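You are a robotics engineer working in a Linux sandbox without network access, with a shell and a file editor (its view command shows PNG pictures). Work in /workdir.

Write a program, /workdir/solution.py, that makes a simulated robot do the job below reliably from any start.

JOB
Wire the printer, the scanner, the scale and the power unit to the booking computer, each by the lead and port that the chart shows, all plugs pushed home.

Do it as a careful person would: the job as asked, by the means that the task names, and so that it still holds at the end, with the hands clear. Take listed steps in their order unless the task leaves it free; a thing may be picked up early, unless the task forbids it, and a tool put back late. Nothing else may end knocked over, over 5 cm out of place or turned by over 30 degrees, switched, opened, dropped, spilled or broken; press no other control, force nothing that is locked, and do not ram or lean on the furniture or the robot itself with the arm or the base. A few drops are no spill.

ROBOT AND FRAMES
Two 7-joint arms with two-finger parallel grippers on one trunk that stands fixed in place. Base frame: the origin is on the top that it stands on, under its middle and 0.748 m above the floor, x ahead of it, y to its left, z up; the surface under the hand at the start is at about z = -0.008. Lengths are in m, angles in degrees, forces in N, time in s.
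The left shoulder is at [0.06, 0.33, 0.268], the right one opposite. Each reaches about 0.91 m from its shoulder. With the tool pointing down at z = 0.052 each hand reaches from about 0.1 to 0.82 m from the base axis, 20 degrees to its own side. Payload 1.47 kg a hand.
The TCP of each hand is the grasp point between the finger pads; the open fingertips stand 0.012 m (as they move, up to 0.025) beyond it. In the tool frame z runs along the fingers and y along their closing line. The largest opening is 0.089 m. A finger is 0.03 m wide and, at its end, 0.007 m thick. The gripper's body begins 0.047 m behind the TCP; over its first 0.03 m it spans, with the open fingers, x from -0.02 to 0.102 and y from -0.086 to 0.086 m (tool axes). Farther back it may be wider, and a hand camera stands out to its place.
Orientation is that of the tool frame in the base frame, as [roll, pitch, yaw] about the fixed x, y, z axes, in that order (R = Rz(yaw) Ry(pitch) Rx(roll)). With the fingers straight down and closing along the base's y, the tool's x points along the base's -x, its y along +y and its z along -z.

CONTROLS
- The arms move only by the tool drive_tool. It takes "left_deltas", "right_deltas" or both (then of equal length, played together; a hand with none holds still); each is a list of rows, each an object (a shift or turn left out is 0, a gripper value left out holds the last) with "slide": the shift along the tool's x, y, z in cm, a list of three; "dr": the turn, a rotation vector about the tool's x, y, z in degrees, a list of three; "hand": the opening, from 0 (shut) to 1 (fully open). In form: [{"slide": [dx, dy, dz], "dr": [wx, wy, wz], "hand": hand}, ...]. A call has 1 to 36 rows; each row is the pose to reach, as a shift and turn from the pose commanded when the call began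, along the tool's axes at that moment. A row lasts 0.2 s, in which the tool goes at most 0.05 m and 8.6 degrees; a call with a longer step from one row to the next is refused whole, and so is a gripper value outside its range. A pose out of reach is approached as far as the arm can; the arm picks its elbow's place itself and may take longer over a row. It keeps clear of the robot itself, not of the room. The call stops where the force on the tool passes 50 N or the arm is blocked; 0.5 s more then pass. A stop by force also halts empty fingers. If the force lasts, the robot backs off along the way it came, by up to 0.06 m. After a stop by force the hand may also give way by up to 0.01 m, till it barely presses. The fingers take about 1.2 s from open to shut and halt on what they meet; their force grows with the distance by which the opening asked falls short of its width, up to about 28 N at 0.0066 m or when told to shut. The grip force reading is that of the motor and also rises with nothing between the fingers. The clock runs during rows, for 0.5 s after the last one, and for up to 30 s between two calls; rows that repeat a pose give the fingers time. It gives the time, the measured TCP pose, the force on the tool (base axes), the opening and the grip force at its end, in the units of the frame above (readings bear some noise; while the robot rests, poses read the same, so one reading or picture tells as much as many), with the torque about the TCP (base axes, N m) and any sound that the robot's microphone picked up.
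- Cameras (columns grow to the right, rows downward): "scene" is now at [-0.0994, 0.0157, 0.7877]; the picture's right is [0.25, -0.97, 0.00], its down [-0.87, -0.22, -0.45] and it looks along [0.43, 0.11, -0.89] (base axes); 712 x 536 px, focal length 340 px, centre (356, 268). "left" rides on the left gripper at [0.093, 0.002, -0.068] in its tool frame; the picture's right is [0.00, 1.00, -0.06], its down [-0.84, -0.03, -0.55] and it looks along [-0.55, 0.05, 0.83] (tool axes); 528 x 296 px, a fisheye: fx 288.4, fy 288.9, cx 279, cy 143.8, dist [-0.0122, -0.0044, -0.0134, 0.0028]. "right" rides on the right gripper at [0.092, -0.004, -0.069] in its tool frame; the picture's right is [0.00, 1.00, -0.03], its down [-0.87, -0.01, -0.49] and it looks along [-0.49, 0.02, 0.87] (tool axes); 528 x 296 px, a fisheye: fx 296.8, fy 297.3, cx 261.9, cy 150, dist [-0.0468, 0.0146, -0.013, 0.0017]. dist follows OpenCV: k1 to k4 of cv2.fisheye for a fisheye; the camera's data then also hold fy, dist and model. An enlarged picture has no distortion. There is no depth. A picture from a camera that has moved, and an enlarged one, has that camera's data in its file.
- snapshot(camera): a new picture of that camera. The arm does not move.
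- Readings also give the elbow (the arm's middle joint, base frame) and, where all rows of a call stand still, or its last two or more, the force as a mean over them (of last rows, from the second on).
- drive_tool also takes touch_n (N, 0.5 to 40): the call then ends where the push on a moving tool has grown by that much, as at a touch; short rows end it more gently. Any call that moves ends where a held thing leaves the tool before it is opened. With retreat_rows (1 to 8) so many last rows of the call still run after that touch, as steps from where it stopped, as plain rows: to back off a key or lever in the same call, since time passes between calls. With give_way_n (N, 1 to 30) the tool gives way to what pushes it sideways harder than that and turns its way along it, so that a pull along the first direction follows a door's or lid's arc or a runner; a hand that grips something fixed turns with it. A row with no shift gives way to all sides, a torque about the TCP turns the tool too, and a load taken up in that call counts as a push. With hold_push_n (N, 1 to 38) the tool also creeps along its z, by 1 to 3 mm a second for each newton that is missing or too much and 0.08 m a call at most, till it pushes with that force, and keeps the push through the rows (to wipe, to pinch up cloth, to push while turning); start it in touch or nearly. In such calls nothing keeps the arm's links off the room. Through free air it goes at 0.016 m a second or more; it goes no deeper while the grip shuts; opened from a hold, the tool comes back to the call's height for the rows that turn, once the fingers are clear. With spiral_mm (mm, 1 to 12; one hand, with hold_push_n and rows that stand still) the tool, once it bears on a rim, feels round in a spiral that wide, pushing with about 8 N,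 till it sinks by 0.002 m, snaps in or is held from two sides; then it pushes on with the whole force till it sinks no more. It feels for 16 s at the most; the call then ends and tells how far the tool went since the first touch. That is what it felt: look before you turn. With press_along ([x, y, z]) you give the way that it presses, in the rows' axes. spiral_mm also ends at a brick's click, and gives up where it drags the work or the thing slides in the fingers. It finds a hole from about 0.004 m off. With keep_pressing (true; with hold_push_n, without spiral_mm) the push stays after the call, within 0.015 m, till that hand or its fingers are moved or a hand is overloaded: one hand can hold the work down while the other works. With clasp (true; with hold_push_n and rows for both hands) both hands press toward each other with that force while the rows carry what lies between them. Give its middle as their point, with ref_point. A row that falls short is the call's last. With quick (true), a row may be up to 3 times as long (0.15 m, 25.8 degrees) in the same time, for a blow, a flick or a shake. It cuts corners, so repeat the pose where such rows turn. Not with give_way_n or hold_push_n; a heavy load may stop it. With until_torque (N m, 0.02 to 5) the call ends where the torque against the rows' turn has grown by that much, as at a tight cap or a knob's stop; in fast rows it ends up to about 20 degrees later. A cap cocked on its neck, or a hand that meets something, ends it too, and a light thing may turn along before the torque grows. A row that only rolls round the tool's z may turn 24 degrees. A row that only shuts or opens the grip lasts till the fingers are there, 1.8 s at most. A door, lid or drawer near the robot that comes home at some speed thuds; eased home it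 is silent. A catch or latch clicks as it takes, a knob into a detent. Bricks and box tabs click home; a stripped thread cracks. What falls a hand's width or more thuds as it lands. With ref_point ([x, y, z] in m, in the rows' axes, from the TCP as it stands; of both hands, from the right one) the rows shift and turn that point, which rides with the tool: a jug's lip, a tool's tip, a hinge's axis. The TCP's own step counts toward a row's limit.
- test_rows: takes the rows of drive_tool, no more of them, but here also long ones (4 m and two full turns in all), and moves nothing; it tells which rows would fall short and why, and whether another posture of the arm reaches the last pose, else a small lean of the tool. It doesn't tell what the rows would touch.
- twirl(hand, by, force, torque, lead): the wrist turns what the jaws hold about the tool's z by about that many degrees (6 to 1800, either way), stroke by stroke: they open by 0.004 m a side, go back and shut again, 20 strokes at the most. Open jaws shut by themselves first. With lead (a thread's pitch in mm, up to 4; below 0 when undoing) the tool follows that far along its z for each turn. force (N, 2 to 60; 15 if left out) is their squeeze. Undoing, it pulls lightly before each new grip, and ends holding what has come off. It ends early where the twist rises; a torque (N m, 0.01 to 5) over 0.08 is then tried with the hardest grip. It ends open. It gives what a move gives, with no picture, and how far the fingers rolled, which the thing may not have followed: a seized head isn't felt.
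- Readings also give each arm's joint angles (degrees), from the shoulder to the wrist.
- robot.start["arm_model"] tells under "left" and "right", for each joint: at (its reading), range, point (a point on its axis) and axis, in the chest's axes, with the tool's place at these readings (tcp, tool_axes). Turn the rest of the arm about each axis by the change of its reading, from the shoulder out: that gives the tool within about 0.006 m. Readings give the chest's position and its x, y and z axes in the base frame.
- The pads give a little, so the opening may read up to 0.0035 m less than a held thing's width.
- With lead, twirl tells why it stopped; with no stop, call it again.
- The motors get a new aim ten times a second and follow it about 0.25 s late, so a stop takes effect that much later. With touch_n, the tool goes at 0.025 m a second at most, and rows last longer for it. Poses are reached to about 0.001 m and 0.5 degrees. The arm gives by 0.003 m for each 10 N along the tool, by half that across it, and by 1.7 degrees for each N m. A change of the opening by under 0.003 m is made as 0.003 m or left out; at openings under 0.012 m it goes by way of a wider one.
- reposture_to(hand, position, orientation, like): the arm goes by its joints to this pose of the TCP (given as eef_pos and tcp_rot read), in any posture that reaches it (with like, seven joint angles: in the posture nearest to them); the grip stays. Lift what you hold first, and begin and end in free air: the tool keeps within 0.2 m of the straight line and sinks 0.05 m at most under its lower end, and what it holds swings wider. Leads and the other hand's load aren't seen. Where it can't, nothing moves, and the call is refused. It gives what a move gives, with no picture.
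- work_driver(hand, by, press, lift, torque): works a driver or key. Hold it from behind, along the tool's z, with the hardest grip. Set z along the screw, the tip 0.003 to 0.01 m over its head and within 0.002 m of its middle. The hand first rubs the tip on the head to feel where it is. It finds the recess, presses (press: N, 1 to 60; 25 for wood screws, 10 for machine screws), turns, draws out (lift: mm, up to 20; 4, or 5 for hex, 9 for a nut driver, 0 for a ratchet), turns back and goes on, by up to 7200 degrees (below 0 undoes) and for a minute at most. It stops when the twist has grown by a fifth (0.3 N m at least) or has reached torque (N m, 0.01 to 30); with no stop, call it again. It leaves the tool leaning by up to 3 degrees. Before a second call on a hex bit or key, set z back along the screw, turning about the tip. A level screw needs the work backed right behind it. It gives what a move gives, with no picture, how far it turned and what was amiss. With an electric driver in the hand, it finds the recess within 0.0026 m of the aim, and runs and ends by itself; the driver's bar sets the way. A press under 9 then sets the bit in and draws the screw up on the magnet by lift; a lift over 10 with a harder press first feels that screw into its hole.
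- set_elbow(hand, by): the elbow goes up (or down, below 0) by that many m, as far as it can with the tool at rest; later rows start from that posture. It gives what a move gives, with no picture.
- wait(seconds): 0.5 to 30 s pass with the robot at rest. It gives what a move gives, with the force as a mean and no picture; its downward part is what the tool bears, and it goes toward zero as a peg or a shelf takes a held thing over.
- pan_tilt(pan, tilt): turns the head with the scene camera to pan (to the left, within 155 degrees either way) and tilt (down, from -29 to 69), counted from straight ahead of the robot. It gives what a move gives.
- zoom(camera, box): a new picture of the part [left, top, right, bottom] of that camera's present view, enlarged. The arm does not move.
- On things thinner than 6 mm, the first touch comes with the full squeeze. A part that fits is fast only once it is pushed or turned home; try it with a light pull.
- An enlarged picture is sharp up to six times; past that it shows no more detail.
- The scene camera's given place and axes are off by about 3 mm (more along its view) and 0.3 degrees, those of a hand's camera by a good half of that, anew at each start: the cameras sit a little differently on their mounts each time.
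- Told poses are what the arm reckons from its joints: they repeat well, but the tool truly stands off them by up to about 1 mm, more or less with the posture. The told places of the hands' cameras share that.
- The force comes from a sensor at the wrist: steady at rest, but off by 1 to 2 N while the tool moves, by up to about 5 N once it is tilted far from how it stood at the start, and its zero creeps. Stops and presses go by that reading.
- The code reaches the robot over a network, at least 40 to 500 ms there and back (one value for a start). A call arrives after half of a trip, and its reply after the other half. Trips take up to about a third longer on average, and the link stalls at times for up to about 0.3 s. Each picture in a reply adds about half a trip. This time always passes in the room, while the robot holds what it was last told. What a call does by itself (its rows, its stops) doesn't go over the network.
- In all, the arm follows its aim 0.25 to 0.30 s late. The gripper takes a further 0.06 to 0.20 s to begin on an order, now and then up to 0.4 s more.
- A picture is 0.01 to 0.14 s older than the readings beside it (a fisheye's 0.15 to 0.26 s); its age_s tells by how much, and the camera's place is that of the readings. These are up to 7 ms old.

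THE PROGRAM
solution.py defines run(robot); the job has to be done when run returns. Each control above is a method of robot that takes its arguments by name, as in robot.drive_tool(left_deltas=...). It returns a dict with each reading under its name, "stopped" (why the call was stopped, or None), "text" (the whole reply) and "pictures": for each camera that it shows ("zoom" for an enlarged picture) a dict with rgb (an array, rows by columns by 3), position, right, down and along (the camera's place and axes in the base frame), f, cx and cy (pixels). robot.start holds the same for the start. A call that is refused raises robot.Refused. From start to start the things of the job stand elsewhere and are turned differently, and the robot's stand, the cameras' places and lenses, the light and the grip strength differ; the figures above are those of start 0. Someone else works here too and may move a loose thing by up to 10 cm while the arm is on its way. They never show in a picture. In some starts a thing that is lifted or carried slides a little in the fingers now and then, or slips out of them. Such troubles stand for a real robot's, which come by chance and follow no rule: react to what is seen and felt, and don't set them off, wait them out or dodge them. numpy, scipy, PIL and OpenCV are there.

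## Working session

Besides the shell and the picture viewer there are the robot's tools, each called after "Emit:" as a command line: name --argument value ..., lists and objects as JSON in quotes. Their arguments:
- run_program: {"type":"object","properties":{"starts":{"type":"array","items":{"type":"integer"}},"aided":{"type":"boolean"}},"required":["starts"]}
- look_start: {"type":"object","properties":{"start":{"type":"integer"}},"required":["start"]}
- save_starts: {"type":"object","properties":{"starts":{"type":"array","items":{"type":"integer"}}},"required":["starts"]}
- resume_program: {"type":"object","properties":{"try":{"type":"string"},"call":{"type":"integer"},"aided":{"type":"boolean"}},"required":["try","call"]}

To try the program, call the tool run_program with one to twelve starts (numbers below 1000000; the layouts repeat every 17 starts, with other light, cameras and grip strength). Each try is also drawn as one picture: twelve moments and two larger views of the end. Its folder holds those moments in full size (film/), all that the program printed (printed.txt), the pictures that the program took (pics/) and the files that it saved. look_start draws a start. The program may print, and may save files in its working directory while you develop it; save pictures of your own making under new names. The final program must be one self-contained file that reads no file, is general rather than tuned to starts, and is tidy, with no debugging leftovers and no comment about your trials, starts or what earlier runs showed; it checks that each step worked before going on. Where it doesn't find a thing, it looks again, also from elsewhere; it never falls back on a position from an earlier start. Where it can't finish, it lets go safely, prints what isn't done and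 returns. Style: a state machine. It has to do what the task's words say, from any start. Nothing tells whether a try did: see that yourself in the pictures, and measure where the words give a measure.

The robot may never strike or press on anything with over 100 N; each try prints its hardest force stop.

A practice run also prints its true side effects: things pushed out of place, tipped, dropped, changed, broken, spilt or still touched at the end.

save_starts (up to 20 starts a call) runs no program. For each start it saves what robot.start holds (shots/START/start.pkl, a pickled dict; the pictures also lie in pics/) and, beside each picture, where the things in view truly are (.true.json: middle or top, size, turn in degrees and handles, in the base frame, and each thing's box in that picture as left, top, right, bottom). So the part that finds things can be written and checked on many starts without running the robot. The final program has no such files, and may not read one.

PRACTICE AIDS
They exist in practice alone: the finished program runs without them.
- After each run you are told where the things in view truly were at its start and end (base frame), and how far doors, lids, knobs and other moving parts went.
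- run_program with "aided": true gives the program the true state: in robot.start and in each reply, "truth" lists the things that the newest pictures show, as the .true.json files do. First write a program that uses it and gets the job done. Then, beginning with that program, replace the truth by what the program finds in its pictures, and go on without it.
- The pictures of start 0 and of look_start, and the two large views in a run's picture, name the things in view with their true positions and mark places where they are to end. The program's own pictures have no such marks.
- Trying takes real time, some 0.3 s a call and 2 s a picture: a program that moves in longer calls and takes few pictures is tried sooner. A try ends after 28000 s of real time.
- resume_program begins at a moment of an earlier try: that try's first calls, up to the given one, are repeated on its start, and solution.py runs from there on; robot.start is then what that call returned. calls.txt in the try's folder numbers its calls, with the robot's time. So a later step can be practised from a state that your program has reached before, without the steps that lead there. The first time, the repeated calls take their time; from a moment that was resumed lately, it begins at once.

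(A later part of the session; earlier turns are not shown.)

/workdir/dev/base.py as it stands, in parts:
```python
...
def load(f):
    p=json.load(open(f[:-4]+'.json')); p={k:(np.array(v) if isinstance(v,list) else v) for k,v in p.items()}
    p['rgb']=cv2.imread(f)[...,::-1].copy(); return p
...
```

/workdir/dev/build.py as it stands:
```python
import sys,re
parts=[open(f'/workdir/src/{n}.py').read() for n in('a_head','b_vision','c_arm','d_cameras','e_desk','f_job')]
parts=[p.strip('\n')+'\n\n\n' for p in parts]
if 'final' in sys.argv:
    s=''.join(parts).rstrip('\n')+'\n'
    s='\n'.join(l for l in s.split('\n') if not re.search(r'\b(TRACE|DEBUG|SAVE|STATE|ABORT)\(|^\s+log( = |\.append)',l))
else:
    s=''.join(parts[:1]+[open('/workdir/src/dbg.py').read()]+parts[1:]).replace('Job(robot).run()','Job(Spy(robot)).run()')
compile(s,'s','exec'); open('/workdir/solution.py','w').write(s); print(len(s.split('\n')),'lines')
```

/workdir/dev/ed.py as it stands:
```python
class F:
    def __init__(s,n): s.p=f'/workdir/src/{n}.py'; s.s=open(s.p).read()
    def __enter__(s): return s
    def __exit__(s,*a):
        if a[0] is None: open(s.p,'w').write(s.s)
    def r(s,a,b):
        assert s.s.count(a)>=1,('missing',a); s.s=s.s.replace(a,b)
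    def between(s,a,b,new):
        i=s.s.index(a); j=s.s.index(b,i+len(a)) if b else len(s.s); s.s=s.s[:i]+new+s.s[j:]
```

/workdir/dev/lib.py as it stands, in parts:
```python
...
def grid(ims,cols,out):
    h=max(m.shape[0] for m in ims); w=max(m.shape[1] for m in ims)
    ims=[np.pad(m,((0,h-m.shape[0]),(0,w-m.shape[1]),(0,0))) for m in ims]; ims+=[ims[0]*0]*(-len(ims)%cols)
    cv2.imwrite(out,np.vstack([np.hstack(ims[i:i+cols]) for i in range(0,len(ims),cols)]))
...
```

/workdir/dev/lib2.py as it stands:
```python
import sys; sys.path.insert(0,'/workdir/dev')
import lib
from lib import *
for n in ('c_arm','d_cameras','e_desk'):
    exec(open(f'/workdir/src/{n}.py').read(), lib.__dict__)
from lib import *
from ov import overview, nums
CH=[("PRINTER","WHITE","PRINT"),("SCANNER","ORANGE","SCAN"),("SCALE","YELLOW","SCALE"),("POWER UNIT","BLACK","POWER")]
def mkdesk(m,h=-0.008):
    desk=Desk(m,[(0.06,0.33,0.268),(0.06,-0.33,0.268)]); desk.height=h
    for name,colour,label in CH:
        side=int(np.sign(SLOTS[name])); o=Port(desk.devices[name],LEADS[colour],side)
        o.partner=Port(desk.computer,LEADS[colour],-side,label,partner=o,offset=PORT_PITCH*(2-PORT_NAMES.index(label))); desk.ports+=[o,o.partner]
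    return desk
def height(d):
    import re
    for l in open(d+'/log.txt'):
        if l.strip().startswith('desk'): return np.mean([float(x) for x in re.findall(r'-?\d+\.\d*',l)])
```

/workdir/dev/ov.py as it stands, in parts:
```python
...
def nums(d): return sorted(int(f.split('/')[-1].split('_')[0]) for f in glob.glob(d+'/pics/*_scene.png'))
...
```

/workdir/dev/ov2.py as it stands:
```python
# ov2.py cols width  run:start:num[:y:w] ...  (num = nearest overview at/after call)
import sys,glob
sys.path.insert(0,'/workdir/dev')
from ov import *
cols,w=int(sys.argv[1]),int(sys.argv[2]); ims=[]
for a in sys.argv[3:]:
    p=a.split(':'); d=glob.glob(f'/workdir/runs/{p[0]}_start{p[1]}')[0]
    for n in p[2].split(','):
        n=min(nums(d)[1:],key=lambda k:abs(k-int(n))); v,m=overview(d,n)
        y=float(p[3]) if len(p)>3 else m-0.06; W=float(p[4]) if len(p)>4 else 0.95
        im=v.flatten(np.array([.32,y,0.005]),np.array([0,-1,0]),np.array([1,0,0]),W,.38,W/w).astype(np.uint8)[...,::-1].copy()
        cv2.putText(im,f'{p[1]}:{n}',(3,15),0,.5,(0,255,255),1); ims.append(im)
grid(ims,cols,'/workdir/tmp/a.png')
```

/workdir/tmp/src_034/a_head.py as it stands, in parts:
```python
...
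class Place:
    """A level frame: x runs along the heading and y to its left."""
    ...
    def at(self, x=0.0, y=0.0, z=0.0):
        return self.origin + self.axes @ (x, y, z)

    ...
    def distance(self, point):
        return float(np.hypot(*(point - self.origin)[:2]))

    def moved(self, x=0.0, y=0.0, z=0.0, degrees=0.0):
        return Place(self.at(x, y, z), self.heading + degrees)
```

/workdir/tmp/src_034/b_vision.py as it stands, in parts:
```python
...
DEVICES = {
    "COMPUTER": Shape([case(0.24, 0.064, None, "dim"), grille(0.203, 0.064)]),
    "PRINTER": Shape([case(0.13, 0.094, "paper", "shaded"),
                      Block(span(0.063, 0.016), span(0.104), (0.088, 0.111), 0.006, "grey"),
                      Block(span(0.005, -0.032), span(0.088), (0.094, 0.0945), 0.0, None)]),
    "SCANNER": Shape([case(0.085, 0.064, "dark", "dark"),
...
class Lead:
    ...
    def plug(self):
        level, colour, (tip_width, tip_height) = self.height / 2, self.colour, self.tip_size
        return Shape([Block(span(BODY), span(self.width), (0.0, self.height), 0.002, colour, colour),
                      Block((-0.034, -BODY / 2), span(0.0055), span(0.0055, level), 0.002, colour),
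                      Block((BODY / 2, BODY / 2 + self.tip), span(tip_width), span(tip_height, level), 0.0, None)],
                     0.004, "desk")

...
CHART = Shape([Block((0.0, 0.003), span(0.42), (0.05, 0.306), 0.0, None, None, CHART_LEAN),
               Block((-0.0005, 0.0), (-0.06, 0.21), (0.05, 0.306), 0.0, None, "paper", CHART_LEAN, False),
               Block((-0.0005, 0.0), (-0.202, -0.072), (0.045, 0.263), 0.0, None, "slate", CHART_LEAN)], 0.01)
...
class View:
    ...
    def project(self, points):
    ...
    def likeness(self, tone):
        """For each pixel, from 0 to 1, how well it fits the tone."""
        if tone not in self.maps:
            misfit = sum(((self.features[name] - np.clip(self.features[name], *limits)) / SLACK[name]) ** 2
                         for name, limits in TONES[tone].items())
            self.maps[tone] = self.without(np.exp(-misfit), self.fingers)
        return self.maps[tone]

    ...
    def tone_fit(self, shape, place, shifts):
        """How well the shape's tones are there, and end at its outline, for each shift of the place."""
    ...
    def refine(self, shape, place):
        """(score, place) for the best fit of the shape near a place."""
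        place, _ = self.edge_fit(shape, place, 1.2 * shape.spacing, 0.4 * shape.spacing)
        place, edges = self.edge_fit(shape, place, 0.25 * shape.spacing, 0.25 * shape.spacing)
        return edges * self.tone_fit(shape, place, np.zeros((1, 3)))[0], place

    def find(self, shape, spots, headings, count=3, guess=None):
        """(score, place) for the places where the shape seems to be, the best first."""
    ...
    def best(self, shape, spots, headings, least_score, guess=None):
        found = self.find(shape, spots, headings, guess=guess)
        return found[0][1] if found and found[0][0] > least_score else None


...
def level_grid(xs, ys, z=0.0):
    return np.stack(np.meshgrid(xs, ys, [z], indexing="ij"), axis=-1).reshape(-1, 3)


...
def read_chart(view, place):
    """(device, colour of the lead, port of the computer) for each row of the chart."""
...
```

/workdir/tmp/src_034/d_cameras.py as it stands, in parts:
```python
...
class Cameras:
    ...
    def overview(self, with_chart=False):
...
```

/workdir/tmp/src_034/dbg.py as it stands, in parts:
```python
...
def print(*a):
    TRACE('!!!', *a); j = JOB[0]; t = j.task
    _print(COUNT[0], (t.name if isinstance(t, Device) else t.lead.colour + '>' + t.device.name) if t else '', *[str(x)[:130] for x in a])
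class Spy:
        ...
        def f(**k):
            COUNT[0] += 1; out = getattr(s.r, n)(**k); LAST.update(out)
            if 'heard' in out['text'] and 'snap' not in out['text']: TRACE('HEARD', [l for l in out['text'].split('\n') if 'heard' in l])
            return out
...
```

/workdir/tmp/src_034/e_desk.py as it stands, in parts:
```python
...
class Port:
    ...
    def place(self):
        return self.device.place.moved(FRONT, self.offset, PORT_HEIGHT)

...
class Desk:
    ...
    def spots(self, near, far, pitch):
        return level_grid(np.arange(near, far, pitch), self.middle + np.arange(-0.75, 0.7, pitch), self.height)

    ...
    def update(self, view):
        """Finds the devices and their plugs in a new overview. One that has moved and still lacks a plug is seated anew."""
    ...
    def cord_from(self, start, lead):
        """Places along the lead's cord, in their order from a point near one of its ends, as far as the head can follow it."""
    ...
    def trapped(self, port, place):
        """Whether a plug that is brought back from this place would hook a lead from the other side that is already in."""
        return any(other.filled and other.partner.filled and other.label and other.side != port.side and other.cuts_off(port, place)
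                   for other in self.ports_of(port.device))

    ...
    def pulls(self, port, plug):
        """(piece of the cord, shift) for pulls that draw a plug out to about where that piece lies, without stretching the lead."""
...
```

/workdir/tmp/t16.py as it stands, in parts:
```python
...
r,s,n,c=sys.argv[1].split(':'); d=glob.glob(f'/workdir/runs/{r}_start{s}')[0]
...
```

```bash
cd /workdir && python dev/ov2.py 2 800 035:41:10,480,610,744,862 035:38:616 && echo ok; sed -n 1,200p runs/035_start38/push.txt | awk '$1>=700 && $1<=733'
```

```text
ok
703 [-1.7  0.1  1. ] F[0. 0. 0.] M[ 0.07 -0.07 -0.01] r[0.3 0.1 0.1]
704 [-0.9  0.1  0.4] F[ 0.1 -0.2 -0.2] M[ 0.1  -0.05 -0.02] r[-0.2 -0.4  0.1]
705 [0.6 0.5 1.3] F[-1.5 -1.   2.7] M[ 0.16 -0.06 -0.03] r[-0.2  0.1 -0.4]
706 [ 1.  -0.2  1.4] F[-3.8  0.4  1.6] M[ 0.12 -0.04 -0.01] r[-0.2  0.3  0.3]
707 [1.7 0.1 1.3] F[-5.1  0.4  1.6] M[ 0.12 -0.    0.  ] r[ 0.3 -0.  -0. ]
708 [1.8 0.1 1.4] F[-6.   0.2  0.4] M[0.13 0.04 0.  ] r[ 0.2  0.2 -0. ]
709 [2.3 0.5 1.6] F[-9.1 -0.3  1.9] M[ 0.15  0.11 -0.03] r[-0.5  0.3  0.2]
710 [2.4 0.2 1.6] F[-11.4   0.9   2.2] M[ 0.14  0.16 -0.03] r[0.1 0.3 0.3]
711 [2.5 0.4 1.4] F[-13.7  -0.3   3.3] M[ 0.12  0.12 -0.03] r[-0.1  0.1  0.1]
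712 [2.7 0.5 1.5] F[-17.   -0.4   3.2] M[ 0.12  0.2  -0.06] r[-0.2  0.4  0.2]
713 [2.7 0.4 1.5] F[-17.7   0.2   1.4] M[ 0.13  0.29 -0.05] r[-0.   0.3  0.2]
714 [3.6 0.5 1.3] F[-19.7  -0.2   2.3] M[ 0.16  0.31 -0.08] r[-0.   0.4  0.2]
715 [3.5 0.6 1.2] F[-22.8   0.    1. ] M[ 0.13  0.36 -0.06] r[-0.1  0.1 -0. ]
716 [3.6 0.5 1.2] F[-24.9  -0.5   2.3] M[ 0.16  0.37 -0.11] r[-0.1  0.2 -0. ]
717 [4.1 0.6 1.1] F[-25.7  -0.4   2.3] M[ 0.19  0.37 -0.11] r[-0.1  0.2  0.1]
718 [4.  0.6 1.3] F[-27.6  -0.7   1.9] M[ 0.2   0.44 -0.08] r[-0.1  0.4  0.1]
719 [4.  0.4 1.2] F[-30.7   0.6   2.4] M[0.04 0.49 0.06] r[-0.   0.2  0.3]
720 [4.2 0.4 1.3] F[-31.9  -0.7   1.9] M[0.09 0.52 0.06] r[-0.   0.4  0.2]
721 [5.  0.7 0.8] F[-34.6  -0.7   2.5] M[0.08 0.56 0.02] r[-0.  -0.1 -0.1]
722 [5.2 0.6 0.9] F[-36.5   0.4   1.7] M[0.1  0.63 0.  ] r[-0.   0.2  0.1]
723 [5.3 0.6 0.9] F[-38.    0.5   1.9] M[0.18 0.68 0.  ] r[-0.   0.3  0.2]
724 [6.1 0.6 0.9] F[-39.1  -1.    3. ] M[ 0.09  0.65 -0.01] r[-0.1  0.4  0.1]
725 [7.  0.6 0.8] F[-38.9   0.9   0. ] M[0.16 0.76 0.02] r[-0.1  0.  -0. ]
726 [8.8 0.6 0.8] F[-39.2  -0.7   1.1] M[0.12 0.69 0.03] r[-0.2  0.  -0. ]
727 [10.4  0.6  0.8] F[-39.3   0.9   0.3] M[0.18 0.69 0.01] r[-0.1  0.  -0. ]
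728 [11.1  0.7  1. ] F[-39.3  -0.4  -0.8] M[0.16 0.72 0.01] r[-0.2  0.1 -0.1]
729 [14.4  0.9  0.9] F[-36.5  -0.5   0.9] M[-0.01  0.73 -0.01] r[ 0.1 -0.1  0.1]
730 [14.4  1.   0.9] F[-39.1   1.   -0.4] M[ 0.06  0.75 -0.21] r[ 0.2 -0.1  0.1]
731 [14.4  1.1  1. ] F[-39.2  -0.8   0.4] M[ 0.2   0.77 -0.11] r[ 0.2 -0.2  0.1]
732 [14.4  1.3  1. ] F[-1.4  0.   0.3] M[ 0.12 -0.09 -0.02] r[-0.1  0.1  0.1]
```

View /workdir/tmp/a.png

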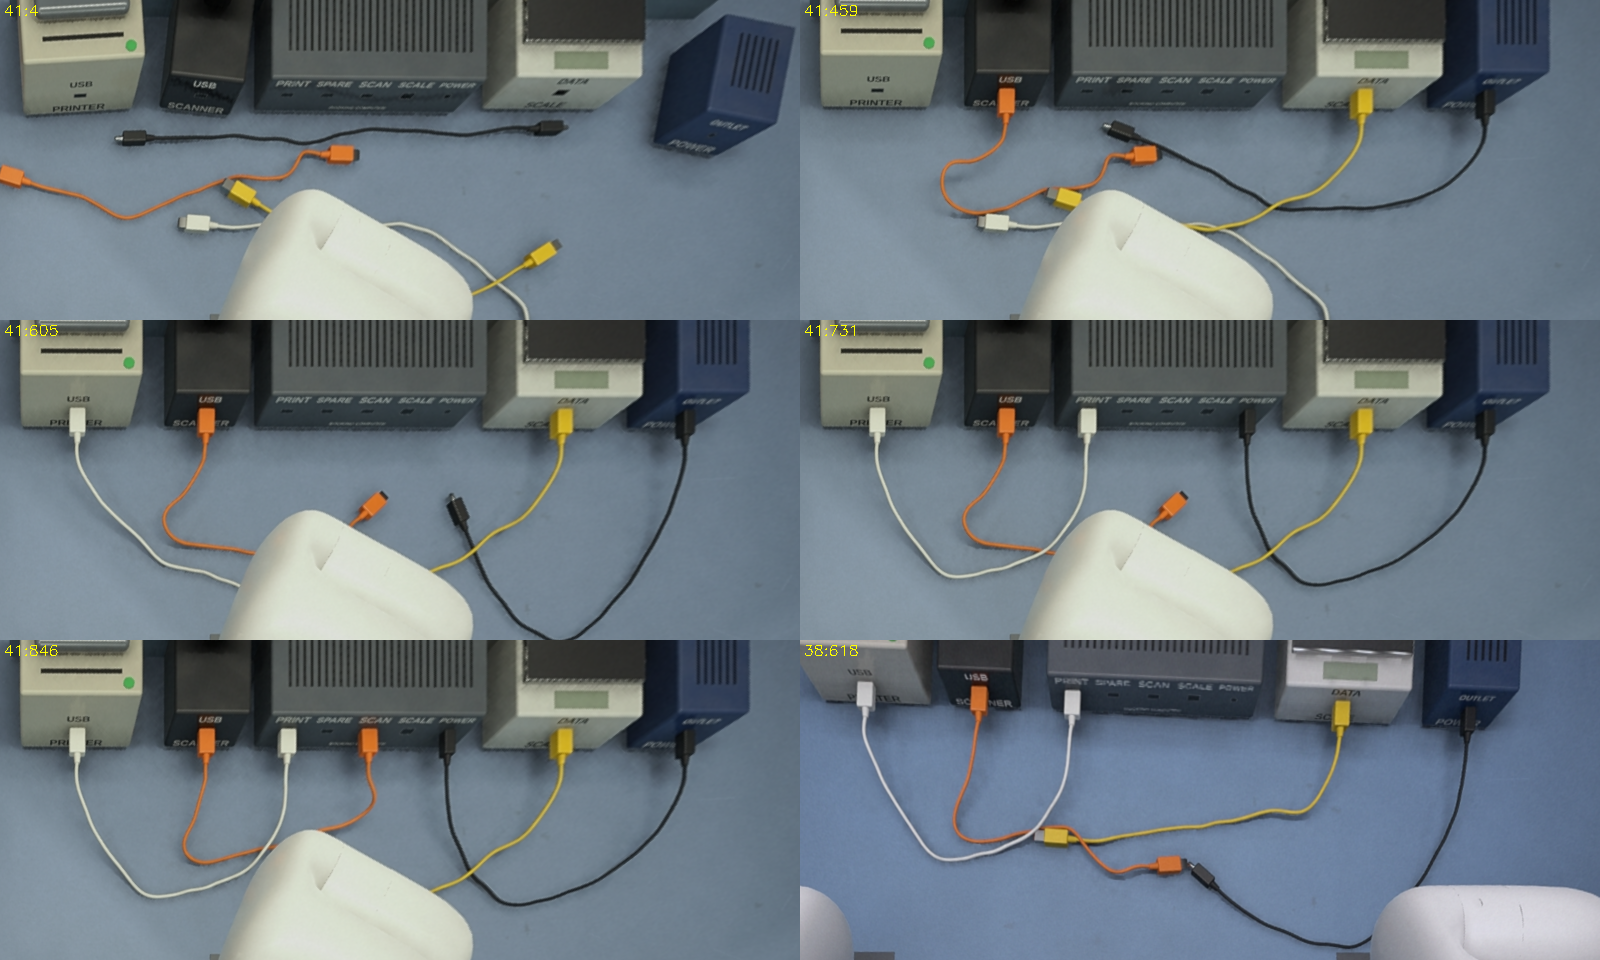

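```bash
cd /workdir && cat > tmp/e1.py <<'EOF'
import sys; sys.path.insert(0,'dev')
from ed import F
with F('e_desk') as f:
    f.r('''        cord = self.cord_from(plug.at(-0.04), lead) if plug else self.cord_from(anchor.at(-0.04), lead)[::-1]
''','''        cord = plug and self.cord_from(plug.at(-0.04), lead) or self.cord_from(anchor.at(-0.04), lead)[::-1]
''')
with F('f_job') as f:
    f.r('''CORD_OPENING) > 0.006][:4]''','''CORD_OPENING) > 0.006][:10]''')
EOF
python tmp/e1.py && python dev/build.py && cat tmp/t16.py; python tmp/t16.py 035:41:846:Y
```

```text
1853 lines
import sys,time; sys.path.insert(0,'/workdir/dev')
from lib2 import *
r,s,n,c=sys.argv[1].split(':'); d=glob.glob(f'/workdir/runs/{r}_start{s}')[0]
n=min(nums(d)[1:],key=lambda k:abs(k-int(n))); v,m=overview(d,n); desk=mkdesk(m,height(d)); desk.update(v); desk.row=desk.computer.place
p=next(p for p in desk.ports if p.label and p.lead.colour[0]==c); lead=p.lead
q=desk.plug_for(p,desk.loose_plugs(v,p.lead))[1]
print(q.origin.round(3),q.heading,desk.depth(q),list(desk.holds_for(q,lead)))
for deg in (0,180):
  for t in (-20,-15,-10,0,10,15,20): print(deg,t,round(desk.clearance(Hold(deg,t).at(q),lead.opening),4),end=' | ')
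print()
for pc in desk.cord_from(q.at(-0.04),lead):
    print(pc.origin[:2].round(3),round(pc.heading),'depth',round(desk.depth(pc),3),'alone',desk.lies_alone(pc,lead,CORD_OPENING),'trap',desk.trapped(p,pc),[round(desk.clearance(Hold(g).at(pc),lead.opening),3) for g in (0,180)])
for pc,sh in desk.pulls(p,q): print(pc.origin.round(3),sh.round(3))
PORT YELLOW SCALE False True PORT ORANGE SCANNER False True PORT WHITE PRINTER False True PORT BLACK POWER UNIT False True Traceback (most recent call last):
  File "/workdir/tmp/t16.py", line 7, in <module>
    print(q.origin.round(3),q.heading,desk.depth(q),list(desk.holds_for(q,lead)))
          ^^^^^^^^
AttributeError: 'NoneType' object has no attribute 'origin'
```

```bash
cd /workdir && cat > tmp/t21.py <<'EOF'
import sys,time; sys.path.insert(0,'/workdir/dev')
from lib2 import *
r,s,n,c=sys.argv[1].split(':'); d=glob.glob(f'/workdir/runs/{r}_start{s}')[0]
n=min(nums(d)[1:],key=lambda k:abs(k-int(n))); v,m=overview(d,n); desk=mkdesk(m,height(d)); desk.update(v); desk.row=desk.computer.place
p=next(p for p in desk.ports if p.label and p.lead.colour[0]==c); lead=p.lead
q=Place(np.array([float(sys.argv[2]),float(sys.argv[3]),desk.height]),float(sys.argv[4]))
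print(); print([(o.lead.colour,o.filled,o.offset) for o in desk.ports],desk.trapped(p,q))
for pc,sh in desk.pulls(p,q): print(pc.origin.round(3),sh.round(3))
EOF
python tmp/t21.py 035:41:846:Y 0.23 -0.35 90
```

```text
PORT YELLOW SCALE False True PORT ORANGE SCANNER False True PORT WHITE PRINTER False True PORT BLACK POWER UNIT False True 
[('WHITE', np.True_, 0.0), ('WHITE', np.False_, 0.092), ('ORANGE', np.True_, 0.0), ('ORANGE', np.False_, 0.0), ('YELLOW', np.True_, 0.0), ('YELLOW', np.False_, -0.046), ('BLACK', np.True_, 0.0), ('BLACK', np.False_, -0.092)] False
[ 0.217 -0.54  -0.001] [ 0.059 -0.253  0.   ]
[ 0.223 -0.555 -0.001] [ 0.04 -0.16  0.  ]
```

```bash
cd /workdir && cat >> tmp/t21.py <<'EOF'
print(n, {k:(x.place.origin.round(3),round(x.place.heading,1)) for k,x in desk.devices.items()})
EOF
python tmp/t21.py 035:41:846:Y 0.23 -0.35 90 | tail -1; cat dev/lib2.py
```

```text
846 {'COMPUTER': (array([ 0.437, -0.464, -0.001]), np.float64(-0.4)), 'SCALE': (array([ 0.437, -0.656, -0.001]), np.float64(-0.2)), 'SCANNER': (array([ 0.436, -0.251, -0.001]), np.float64(-1.2)), 'PRINTER': (array([ 0.439, -0.104, -0.001]), np.float64(-0.2)), 'POWER UNIT': (array([ 0.435, -0.798, -0.001]), np.float64(-0.3))}
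import sys; sys.path.insert(0,'/workdir/dev')
import lib
from lib import *
for n in ('c_arm','d_cameras','e_desk'):
    exec(open(f'/workdir/src/{n}.py').read(), lib.__dict__)
from lib import *
from ov import overview, nums
CH=[("PRINTER","WHITE","PRINT"),("SCANNER","ORANGE","SCAN"),("SCALE","YELLOW","SCALE"),("POWER UNIT","BLACK","POWER")]
def mkdesk(m,h=-0.008):
    desk=Desk(m,[(0.06,0.33,0.268),(0.06,-0.33,0.268)]); desk.height=h
    for name,colour,label in CH:
        side=int(np.sign(SLOTS[name])); o=Port(desk.devices[name],LEADS[colour],side)
        o.partner=Port(desk.computer,LEADS[colour],-side,label,partner=o,offset=PORT_PITCH*(2-PORT_NAMES.index(label))); desk.ports+=[o,o.partner]
    return desk
def height(d):
    import re
    for l in open(d+'/log.txt'):
        if l.strip().startswith('desk'): return np.mean([float(x) for x in re.findall(r'-?\d+\.\d*',l)])
```

```bash
cd /workdir && cat > tmp/t22.py <<'EOF'
import sys,time; sys.path.insert(0,'/workdir/dev')
from lib2 import *
d=glob.glob(f'/workdir/runs/035_start41')[0]
for n in nums(d)[:2]+nums(d)[-8::2]:
    v,m=overview(d,n); desk=mkdesk(m,height(d)); sh=DEVICES['COMPUTER']
    f=v.find(sh,desk.spots(0.24,0.7,0.01),np.arange(-84,85,12))
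    g=v.refine(sh,Place(np.array([0.437,-0.435,desk.height]),0))
    print(n,[(round(s,2),p.origin[:2].round(3).tolist()) for s,p in f],round(g[0],2),g[1].origin.round(3), [round(float(v.tone_fit(sh,Place(np.array([0.437,y,desk.height]),0),np.zeros((1,3)))[0]),2) for y in np.arange(-0.49,-0.40,0.01)])
cv2.imwrite('/workdir/tmp/a.png',np.vstack([cv2.resize(x,None,fx=.5,fy=.5)[100:500] for x in (v.rgb[...,::-1],np.dstack([v.likeness('grille')*255]*3))]))
EOF
python tmp/t22.py
```

```text
0 [(np.float64(0.34), [0.432, -0.435])] 0.34 [ 0.432 -0.435 -0.001] [0.48, 0.52, 0.54, 0.51, 0.49, 0.52, 0.51, 0.47, 0.46]
4 [(np.float64(0.33), [0.432, -0.435])] 0.33 [ 0.432 -0.435 -0.001] [0.48, 0.51, 0.54, 0.51, 0.49, 0.51, 0.5, 0.47, 0.46]
676 [(np.float64(0.32), [0.437, -0.435]), (np.float64(0.13), [0.613, -0.675])] 0.32 [ 0.437 -0.435 -0.001] [0.62, 0.64, 0.62, 0.63, 0.62, 0.62, 0.61, 0.55, 0.53]
798 [(np.float64(0.24), [0.437, -0.464]), (np.float64(0.13), [0.615, -0.673])] 0.27 [ 0.437 -0.435 -0.001] [0.55, 0.57, 0.54, 0.56, 0.53, 0.54, 0.53, 0.48, 0.48]
822 [(np.float64(0.24), [0.437, -0.464]), (np.float64(0.13), [0.612, -0.673])] 0.27 [ 0.437 -0.435 -0.001] [0.55, 0.56, 0.54, 0.56, 0.53, 0.53, 0.53, 0.47, 0.49]
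846 [(np.float64(0.24), [0.437, -0.464]), (np.float64(0.13), [0.612, -0.673])] 0.27 [ 0.437 -0.435 -0.001] [0.55, 0.56, 0.54, 0.56, 0.53, 0.53, 0.53, 0.47, 0.48][ WARN:0@12.220] global loadsave.cpp:1063 imwrite_ Unsupported depth image for selected encoder is fallbacked to CV_8U.
```

```bash
cd /workdir && ls dev tmp | head -120 | tr '\n' ' '; ls shots | wc -l; ls runs | wc -l; cat tmp/t20.py; nproc; df -h /workdir | tail -1
```

```text
dev: base.py build.py ed.py exp.py layouts.pkl layouts.py lg.py lib.py lib2.py mont.py names.py ov.py ov2.py pk.py pm.py pushes.py rows.pkl sm.py vs.py  tmp: a.png a17.png a23.png aim.py b.png charts.pkl col.py devs.pkl e.py e1.py ik1.py m0.png m1.png m2.png o1.txt o17.txt o2.txt r1.py r2.py r3.py r4.py r5.py src_016 src_017 src_019 src_023 src_024 src_034 t1.py t10.py t11.py t12.py t13.py t14.py t15.py t16.py t17.py t18.py t19.py t2.py t20.py t21.py t22.py t23.py t24.py t3.py t4.py t5.py t6.py t7.py t8.py t9.py truth.py truth2.py v1.py wrap.py x1.py 35
95
import sys; sys.path.insert(0,'/workdir/dev')
from lib2 import *
d=glob.glob(f'/workdir/runs/{sys.argv[1]}_*')[0]; ims=[]
for n in nums(d)[-int(sys.argv[2]):]:
    v,m=overview(d,n); ims.append(v.flatten(np.array([.25,0.0,0.005]),np.array([0,-1,0]),np.array([1,0,0]),.5,.4,.5/300).astype(np.uint8)[...,::-1].copy())
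grid(ims,4,'/workdir/tmp/a.png')
2
/dev/vda        252G  6.1G   76G   8% /
```

```bash
cd /workdir && cat > tmp/t25.py <<'EOF'
# does a sideways refine change/improve the fresh search?
import sys,time; sys.path.insert(0,'/workdir/dev')
from lib2 import *
for d in sorted(glob.glob('/workdir/runs/02[3-5]_start*')+glob.glob('/workdir/runs/035_start*')):
  if not nums(d): continue
  for n in (nums(d)[1],nums(d)[-1]):
    v,m=overview(d,n); desk=mkdesk(m,height(d)); out=[]
    for name,sh in DEVICES.items():
        f=v.find(sh,desk.spots(0.24,0.7,0.01),np.arange(-84,85,12))
        if not f: out.append(name+' none'); continue
        alt=max([v.refine(sh,f[0][1].moved(y=y)) for y in (-0.04,-0.02,0.02,0.04)],key=lambda t:t[0])
        if alt[0]>f[0][0]*0.93 and alt[1].distance(f[0][1].origin)>0.004: out.append(f"{name} {f[0][0]:.2f} {f[0][1].origin[:2].round(3)} -> {alt[0]:.2f} {alt[1].origin[:2].round(3)}")
    print(d[-11:],n,out,flush=True) if out else None
EOF
timeout 560 python tmp/t25.py
```

```text
024_start29 710 ['COMPUTER 0.29 [ 0.495 -0.286] -> 0.32 [ 0.494 -0.255]']
025_start29 962 ['COMPUTER 0.25 [ 0.496 -0.287] -> 0.27 [ 0.495 -0.255]']
035_start36 781 ['COMPUTER 0.27 [ 0.494 -0.042] -> 0.25 [ 0.497 -0.079]']
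035_start37 936 ['COMPUTER 0.24 [0.482 0.099] -> 0.24 [0.482 0.133]']
035_start41 917 ['COMPUTER 0.23 [ 0.437 -0.464] -> 0.26 [ 0.437 -0.435]']
```

```bash
cd /workdir && cat > tmp/e1.py <<'EOF'
import sys; sys.path.insert(0,'dev')
from ed import F
with F('b_vision') as f:
    f.r('''        found = self.find(shape, spots, headings, guess=guess)
        return found[0][1] if found and found[0][0] > least_score else None
''','''        """The likeliest place for a wide thing, if any. The edges decide how far to the side it is, and in doubt the guess."""
        found = self.find(shape, spots, headings)
        found += [self.refine(shape, place.moved(y=y)) for _, place in found[:1] for y in (-0.04, -0.02, 0.02, 0.04)]
        if guess:
            score, place = self.refine(shape, guess)
            found.append((1.2 * score, place))
        score, place = max(found, key=lambda item: item[0], default=(0.0, None))
        return place if score > least_score else None
''')
EOF
python tmp/e1.py && python dev/build.py && cat > tmp/t26.py <<'EOF'
# chart reading and device scores on first/last overviews
import sys,time; sys.path.insert(0,'/workdir/dev')
from lib2 import *
import lib; lib.TRACE=lambda *a:None
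for d in sorted(glob.glob('/workdir/runs/02[3-5]_start*')+glob.glob('/workdir/runs/035_start*')):
    if not nums(d): continue
    v,m=overview(d,nums(d)[1]); desk=mkdesk(m,0.0)
    sc=[round(float((v.find(sh,desk.spots(0.24,0.7,0.01),np.arange(-84,85,12)) or [[0]])[0][0]),2) for sh in DEVICES.values()]
    try:
        desk.update(v)
        spots = level_grid(np.arange(0.4, 0.7, 0.01), desk.computer.place.origin[1] + np.arange(-0.4, 0.4, 0.01))
        chart = v.best(CHART, spots, np.arange(-18, 19, 6), 0.0)
        ok=sorted(read_chart(v,chart))==sorted(CH)
    except StepFailed as e: ok=e
    print(d[-11:],sc,ok,flush=True)
EOF
timeout 560 python tmp/t26.py
```

```text
1859 lines
023_start26 [0.41, 0.53, 0.34, 0.37, 0.51] True
023_start27 [0.42, 0.5, 0.41, 0.36, 0.51] True
023_start28 [0.37, 0.53, 0.38, 0.36, 0.37] True
023_start29 [0.35, 0.54, 0.31, 0.34, 0.48] True
023_start30 [0.39, 0.48, 0.3, 0.32, 0.47] True
023_start31 [0.36, 0.57, 0.36, 0.35, 0.55] True
023_start32 [0.4, 0.4, 0.31, 0.33, 0.52] True
023_start33 [0.36, 0.52, 0.3, 0.33, 0.51] True
024_start26 [0.41, 0.53, 0.34, 0.37, 0.51] True
024_start27 [0.42, 0.5, 0.41, 0.36, 0.51] True
024_start28 [0.37, 0.53, 0.38, 0.36, 0.37] True
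024_start29 [0.35, 0.54, 0.31, 0.34, 0.48] True
024_start31 [0.36, 0.57, 0.36, 0.35, 0.55] True
024_start32 [0.4, 0.4, 0.31, 0.33, 0.53] True
025_start22 [0.41, 0.51, 0.36, 0.37, 0.3] True
025_start23 [0.41, 0.42, 0.37, 0.34, 0.5] True
025_start26 [0.41, 0.53, 0.34, 0.37, 0.51] True
025_start28 [0.37, 0.53, 0.38, 0.36, 0.37] True
025_start29 [0.35, 0.54, 0.31, 0.34, 0.48] True
025_start31 [0.36, 0.57, 0.36, 0.35, 0.55] True
035_start35 [0.44, 0.57, 0.41, 0.42, 0.16] True
035_start36 [0.33, 0.59, 0.33, 0.34, 0.55] True
035_start37 [0.38, 0.43, 0.34, 0.34, 0.5] True
035_start38 [0.39, 0.54, 0.38, 0.34, 0.42] True
035_start41 [0.33, 0.59, 0.3, 0.34, 0.37] True
035_start68 [0.35, 0.51, 0.34, 0.32, 0.52] True
```

```bash
cd /workdir && cat > tmp/t27.py <<'EOF'
import sys,time; sys.path.insert(0,'/workdir/dev')
from lib2 import *
d='/workdir/runs/035_start35'; ims=[]
for n in nums(d)[1:3]:
    v,m=overview(d,n)
    c,r=v.project(np.array([0.48,-0.42,0.03])); c,r=int(c),int(r)
    ims.append(v.rgb[r-200:r+150,c-250:c+200,::-1].astype(np.uint8))
    for t in ('blue','grille'): ims.append(np.dstack([(v.likeness(t)*255).astype(np.uint8)[r-200:r+150,c-250:c+200]]*3))
grid(ims,3,'/workdir/tmp/a.png')
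EOF
python tmp/t27.py && echo ok
```

```text
ok
```

View /workdir/tmp/a.png

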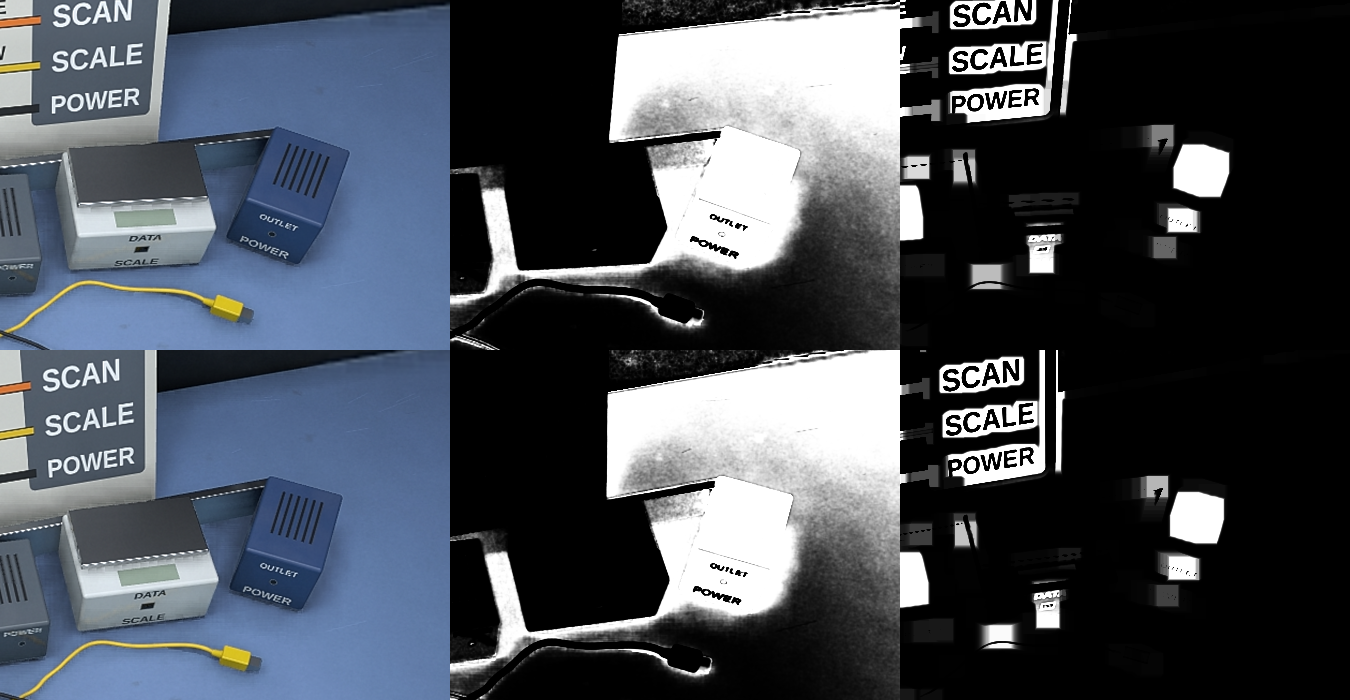

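Emit:
save_starts --starts '[200,201,202,203,204,205,206,207,208,209,210,211,212,213,214,215,216,217,218,219]'

```text
shots/200: start.pkl, pics/000_scene.true.json, pics/000_right.true.json, pics/000_left.true.json
shots/201: start.pkl, pics/000_scene.true.json, pics/000_right.true.json, pics/000_left.true.json
shots/202: start.pkl, pics/000_scene.true.json, pics/000_right.true.json, pics/000_left.true.json
shots/203: start.pkl, pics/000_scene.true.json, pics/000_right.true.json, pics/000_left.true.json
shots/204: start.pkl, pics/000_scene.true.json, pics/000_right.true.json, pics/000_left.true.json
shots/205: start.pkl, pics/000_scene.true.json, pics/000_right.true.json, pics/000_left.true.json
shots/206: start.pkl, pics/000_scene.true.json, pics/000_right.true.json, pics/000_left.true.json
shots/207: start.pkl, pics/000_scene.true.json, pics/000_right.true.json, pics/000_left.true.json
shots/208: start.pkl, pics/000_scene.true.json, pics/000_right.true.json, pics/000_left.true.json
shots/209: start.pkl, pics/000_scene.true.json, pics/000_right.true.json, pics/000_left.true.json
shots/210: start.pkl, pics/000_scene.true.json, pics/000_right.true.json, pics/000_left.true.json
shots/211: start.pkl, pics/000_scene.true.json, pics/000_right.true.json, pics/000_left.true.json
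shots/212: start.pkl, pics/000_scene.true.json, pics/000_right.true.json, pics/000_left.true.json
shots/213: start.pkl, pics/000_scene.true.json, pics/000_right.true.json, pics/000_left.true.json
shots/214: start.pkl, pics/000_scene.true.json, pics/000_right.true.json, pics/000_left.true.json
shots/215: start.pkl, pics/000_scene.true.json, pics/000_right.true.json, pics/000_left.true.json
shots/216: start.pkl, pics/000_scene.true.json, pics/000_right.true.json, pics/000_left.true.json
shots/217: start.pkl, pics/000_scene.true.json, pics/000_right.true.json, pics/000_left.true.json
shots/218: start.pkl, pics/000_scene.true.json, pics/000_right.true.json, pics/000_left.true.json
shots/219: start.pkl, pics/000_scene.true.json, pics/000_right.true.json, pics/000_left.true.json
```

```bash
cd /workdir && cat dev/lib.py dev/ov.py; ls shots | tr '\n' ' '; ls shots/200 shots/200/pics; python -c "
import json;d=json.load(open('/workdir/shots/200/pics/000_scene.true.json'));print(str(d)[:900])"
```

```text
import glob,pickle,time,sys,json
exec(open('/workdir/src/a_head.py').read()+open('/workdir/src/b_vision.py').read())
L=pickle.load(open('/workdir/dev/layouts.pkl','rb'))
NAMES={'COMPUTER':'booking computer','PRINTER':'waybill printer','SCANNER':'desk scanner','SCALE':'desk scale','POWER UNIT':'power unit'}
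def pv(f):
    r=pickle.load(open(f,'rb')); return View(list(r['pictures'].values())[0]),r
def lv(f):
    p=json.load(open(f[:-4]+'.json')); p['rgb']=cv2.imread(f)[...,::-1].copy(); return View(p)
def draw(im,v,shape,place,k=1,col=(0,255,255)):
    for pts,_,_ in shape.edges(place.local(v.eye)):
        if len(pts):
            for u,w in zip(*v.project(place.world(pts))): cv2.circle(im,(int(u*k),int(w*k)),1,col,-1)
def bgr(v,k=1): return cv2.resize(v.rgb.astype(np.uint8)[...,::-1],None,fx=k,fy=k,interpolation=cv2.INTER_CUBIC)
def grid(ims,cols,out):
    h=max(m.shape[0] for m in ims); w=max(m.shape[1] for m in ims)
    ims=[np.pad(m,((0,h-m.shape[0]),(0,w-m.shape[1]),(0,0))) for m in ims]; ims+=[ims[0]*0]*(-len(ims)%cols)
    cv2.imwrite(out,np.vstack([np.hstack(ims[i:i+cols]) for i in range(0,len(ims),cols)]))
def scene(i):
    d=glob.glob(f'/workdir/runs/01[23]_start{i}')[0]; rs=[pickle.load(open(f'{d}/{n}.pkl','rb')) for n in('view','chart','z0','z2','z1')]
    v=View(mosaic(rs[0]['pictures']['scene'],[r['pictures']['zoom'] for r in rs[1:]],3)); r=rs[0]
    z0=[t for t in r['truth'] if 'plug' in t['name']][0]['foot_top_z'][0]
    a=v.eye-v.axes[:,2]*v.eye[2]/v.axes[2,2]
    v.desk_colour=usual_colour(v.flatten(np.array([.32,a[1],z0]),np.array([0,-1,0]),np.array([1,0,0]),.8,.14,.005))
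    px=v.rgb[::4,::4].reshape(-1,3); px=px[(px.mean(1)>1.15*v.desk_colour.mean())&(px.max(1)<250)&(px.min(1)>.7*px.max(1))]
    w=np.median(px/px[:,1:2],axis=0); v.balance=np.array([.985,1,.965])/w
    return v,a,z0,r['truth']
def TRACE(*a): print(*a,end=' ')
def sv(f):
    p,d,b,e,t=pickle.load(open(f,'rb')); v=View(p); v.desk_colour,v.balance=d,b; return v,e,t
# ov.py run start out cols width nums... : overview mosaics (cropped to desk)
import sys,glob
sys.path.insert(0,'/workdir/dev')
from lib import *
def overview(d,n):
    fs=sorted(glob.glob(d+'/pics/*.png'),key=lambda f:int(f.split('/')[-1].split('_')[0]))
    i=[k for k,f in enumerate(fs) if f.endswith('_scene.png') and int(f.split('/')[-1].split('_')[0])==n][0]
    parts=[]
    for f in fs[i+1:i+5]:
        v=lv(f)
        if 'zoom' in f and v.eye[2]>0.7: parts.append(v.picture)
    v=View(mosaic(lv(fs[i]).picture,parts,3))
    a=v.eye-v.axes[:,2]*v.eye[2]/v.axes[2,2]
    v.desk_colour=usual_colour(v.flatten(np.array([.32,a[1],0]),np.array([0,-1,0]),np.array([1,0,0]),.8,.14,.005))
    px=v.rgb[::4,::4].reshape(-1,3); px=px[(px.mean(1)>1.15*v.desk_colour.mean())&(px.max(1)<250)&(px.min(1)>.7*px.max(1))]
    w=np.median(px/px[:,1:2],axis=0); v.balance=np.array([.985,1,.965])/w
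    return v,a[1]
def nums(d): return sorted(int(f.split('/')[-1].split('_')[0]) for f in glob.glob(d+'/pics/*_scene.png'))
if __name__=='__main__':
    d=glob.glob(f'/workdir/runs/{sys.argv[1]}_start{sys.argv[2]}')[0]
    if len(sys.argv)<4: print(nums(d)); sys.exit()
    cols,w=int(sys.argv[3]),int(sys.argv[4]); ims=[]
    for n in sys.argv[5:]:
        n=nums(d)[int(n[1:])] if n[0]=='i' else int(n)
        v,m=overview(d,n)
        im=v.flatten(np.array([.33,m-0.05,0.005]),np.array([0,-1,0]),np.array([1,0,0]),1.2,.52,1.2/w).astype(np.uint8)[...,::-1].copy()
        cv2.putText(im,str(n),(3,15),0,.5,(0,255,255),1); ims.append(im)
    grid(ims,cols,'/workdir/tmp/a.png')
0 1 10 1000 11 12 123456 13 14 15 16 17 18 19 2 20 200 201 202 203 204 205 206 207 208 209 210 211 212 213 214 215 216 217 218 219 23 24 3 31 32 34 4 40 5 500006 5003 51 57 6 7 77777 8 9 999999 shots/200:
pics
start.pkl

shots/200/pics:
000_left.json
000_left.png
000_left.true.json
000_right.json
000_right.png
000_right.true.json
000_scene.json
000_scene.png
000_scene.true.json
{'time_s': 0.0, 'things': [{'name': 'white lead', 'centre': [0.35, 0.097, -0.004], 'corners': [[0.283, 0.293, -0.001], [0.283, 0.293, -0.001], [0.365, -0.099, -0.001], [0.371, -0.091, -0.001]], 'top_z': 0.0, 'box': [251, 262, 382, 297]}, {'name': 'white plug', 'centre': [0.27, 0.311, -0.001], 'size': [0.018, 0.011, 0.047], 'yaw': 35.0, 'tilt': 90, 'foot_top_z': [-0.007, 0.004], 'box': [235, 296, 251, 307]}, {'name': 'white plug', 'centre': [0.353, -0.117, -0.001], 'size': [0.018, 0.011, 0.047], 'yaw': 148.0, 'tilt': 90, 'foot_top_z': [-0.007, 0.004], 'box': [381, 269, 396, 278]}, {'name': 'orange lead', 'centre': [0.245, 0.102, -0.004], 'corners': [[0.233, 0.292, -0.001], [0.233, 0.292, -0.001], [0.259, -0.087, -0.001], [0.259, -0.087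, -0.001]], 'top_z': 0.0, 'box': [248, 301, 380, 314]}, {'name': 'orange plug', 'centre': [0.233, 0.314, -0.001], 'size': [0.018, 0.011, 0.047], 'yaw': 1.0,
```

Emit:
save_starts --starts '[220,221,222,223,224,225,226,227,228,229,230,231,232,233,234,235,236,237,238,239]'

```text
shots/220: start.pkl, pics/000_scene.true.json, pics/000_right.true.json, pics/000_left.true.json
shots/221: start.pkl, pics/000_scene.true.json, pics/000_right.true.json, pics/000_left.true.json
shots/222: start.pkl, pics/000_scene.true.json, pics/000_right.true.json, pics/000_left.true.json
shots/223: start.pkl, pics/000_scene.true.json, pics/000_right.true.json, pics/000_left.true.json
shots/224: start.pkl, pics/000_scene.true.json, pics/000_right.true.json, pics/000_left.true.json
shots/225: start.pkl, pics/000_scene.true.json, pics/000_right.true.json, pics/000_left.true.json
shots/226: start.pkl, pics/000_scene.true.json, pics/000_right.true.json, pics/000_left.true.json
shots/227: start.pkl, pics/000_scene.true.json, pics/000_right.true.json, pics/000_left.true.json
shots/228: start.pkl, pics/000_scene.true.json, pics/000_right.true.json, pics/000_left.true.json
shots/229: start.pkl, pics/000_scene.true.json, pics/000_right.true.json, pics/000_left.true.json
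shots/230: start.pkl, pics/000_scene.true.json, pics/000_right.true.json, pics/000_left.true.json
shots/231: start.pkl, pics/000_scene.true.json, pics/000_right.true.json, pics/000_left.true.json
shots/232: start.pkl, pics/000_scene.true.json, pics/000_right.true.json, pics/000_left.true.json
shots/233: start.pkl, pics/000_scene.true.json, pics/000_right.true.json, pics/000_left.true.json
shots/234: start.pkl, pics/000_scene.true.json, pics/000_right.true.json, pics/000_left.true.json
shots/235: start.pkl, pics/000_scene.true.json, pics/000_right.true.json, pics/000_left.true.json
shots/236: start.pkl, pics/000_scene.true.json, pics/000_right.true.json, pics/000_left.true.json
shots/237: start.pkl, pics/000_scene.true.json, pics/000_right.true.json, pics/000_left.true.json
shots/238: start.pkl, pics/000_scene.true.json, pics/000_right.true.json, pics/000_left.true.json
shots/239: start.pkl, pics/000_scene.true.json, pics/000_right.true.json, pics/000_left.true.json
```

Emit:
save_starts --starts '[240,241,242,243,244,245,246,247,248,249,250,251,252,253,254,255,256,257,258,259]'

```text
shots/240: start.pkl, pics/000_scene.true.json, pics/000_right.true.json, pics/000_left.true.json
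shots/241: start.pkl, pics/000_scene.true.json, pics/000_right.true.json, pics/000_left.true.json
shots/242: start.pkl, pics/000_scene.true.json, pics/000_right.true.json, pics/000_left.true.json
shots/243: start.pkl, pics/000_scene.true.json, pics/000_right.true.json, pics/000_left.true.json
shots/244: start.pkl, pics/000_scene.true.json, pics/000_right.true.json, pics/000_left.true.json
shots/245: start.pkl, pics/000_scene.true.json, pics/000_right.true.json, pics/000_left.true.json
shots/246: start.pkl, pics/000_scene.true.json, pics/000_right.true.json, pics/000_left.true.json
shots/247: start.pkl, pics/000_scene.true.json, pics/000_right.true.json, pics/000_left.true.json
shots/248: start.pkl, pics/000_scene.true.json, pics/000_right.true.json, pics/000_left.true.json
shots/249: start.pkl, pics/000_scene.true.json, pics/000_right.true.json, pics/000_left.true.json
shots/250: start.pkl, pics/000_scene.true.json, pics/000_right.true.json, pics/000_left.true.json
shots/251: start.pkl, pics/000_scene.true.json, pics/000_right.true.json, pics/000_left.true.json
shots/252: start.pkl, pics/000_scene.true.json, pics/000_right.true.json, pics/000_left.true.json
shots/253: start.pkl, pics/000_scene.true.json, pics/000_right.true.json, pics/000_left.true.json
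shots/254: start.pkl, pics/000_scene.true.json, pics/000_right.true.json, pics/000_left.true.json
shots/255: start.pkl, pics/000_scene.true.json, pics/000_right.true.json, pics/000_left.true.json
shots/256: start.pkl, pics/000_scene.true.json, pics/000_right.true.json, pics/000_left.true.json
shots/257: start.pkl, pics/000_scene.true.json, pics/000_right.true.json, pics/000_left.true.json
shots/258: start.pkl, pics/000_scene.true.json, pics/000_right.true.json, pics/000_left.true.json
shots/259: start.pkl, pics/000_scene.true.json, pics/000_right.true.json, pics/000_left.true.json
```

Emit:
save_starts --starts '[260,261,262,263,264,265,266,267,268,269,270,271,272,273,274,275,276,277,278,279]'

```text
shots/260: start.pkl, pics/000_scene.true.json, pics/000_right.true.json, pics/000_left.true.json
shots/261: start.pkl, pics/000_scene.true.json, pics/000_right.true.json, pics/000_left.true.json
shots/262: start.pkl, pics/000_scene.true.json, pics/000_right.true.json, pics/000_left.true.json
shots/263: start.pkl, pics/000_scene.true.json, pics/000_right.true.json, pics/000_left.true.json
shots/264: start.pkl, pics/000_scene.true.json, pics/000_right.true.json, pics/000_left.true.json
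shots/265: start.pkl, pics/000_scene.true.json, pics/000_right.true.json, pics/000_left.true.json
shots/266: start.pkl, pics/000_scene.true.json, pics/000_right.true.json, pics/000_left.true.json
shots/267: start.pkl, pics/000_scene.true.json, pics/000_right.true.json, pics/000_left.true.json
shots/268: start.pkl, pics/000_scene.true.json, pics/000_right.true.json, pics/000_left.true.json
shots/269: start.pkl, pics/000_scene.true.json, pics/000_right.true.json, pics/000_left.true.json
shots/270: start.pkl, pics/000_scene.true.json, pics/000_right.true.json, pics/000_left.true.json
shots/271: start.pkl, pics/000_scene.true.json, pics/000_right.true.json, pics/000_left.true.json
shots/272: start.pkl, pics/000_scene.true.json, pics/000_right.true.json, pics/000_left.true.json
shots/273: start.pkl, pics/000_scene.true.json, pics/000_right.true.json, pics/000_left.true.json
shots/274: start.pkl, pics/000_scene.true.json, pics/000_right.true.json, pics/000_left.true.json
shots/275: start.pkl, pics/000_scene.true.json, pics/000_right.true.json, pics/000_left.true.json
shots/276: start.pkl, pics/000_scene.true.json, pics/000_right.true.json, pics/000_left.true.json
shots/277: start.pkl, pics/000_scene.true.json, pics/000_right.true.json, pics/000_left.true.json
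shots/278: start.pkl, pics/000_scene.true.json, pics/000_right.true.json, pics/000_left.true.json
shots/279: start.pkl, pics/000_scene.true.json, pics/000_right.true.json, pics/000_left.true.json
```

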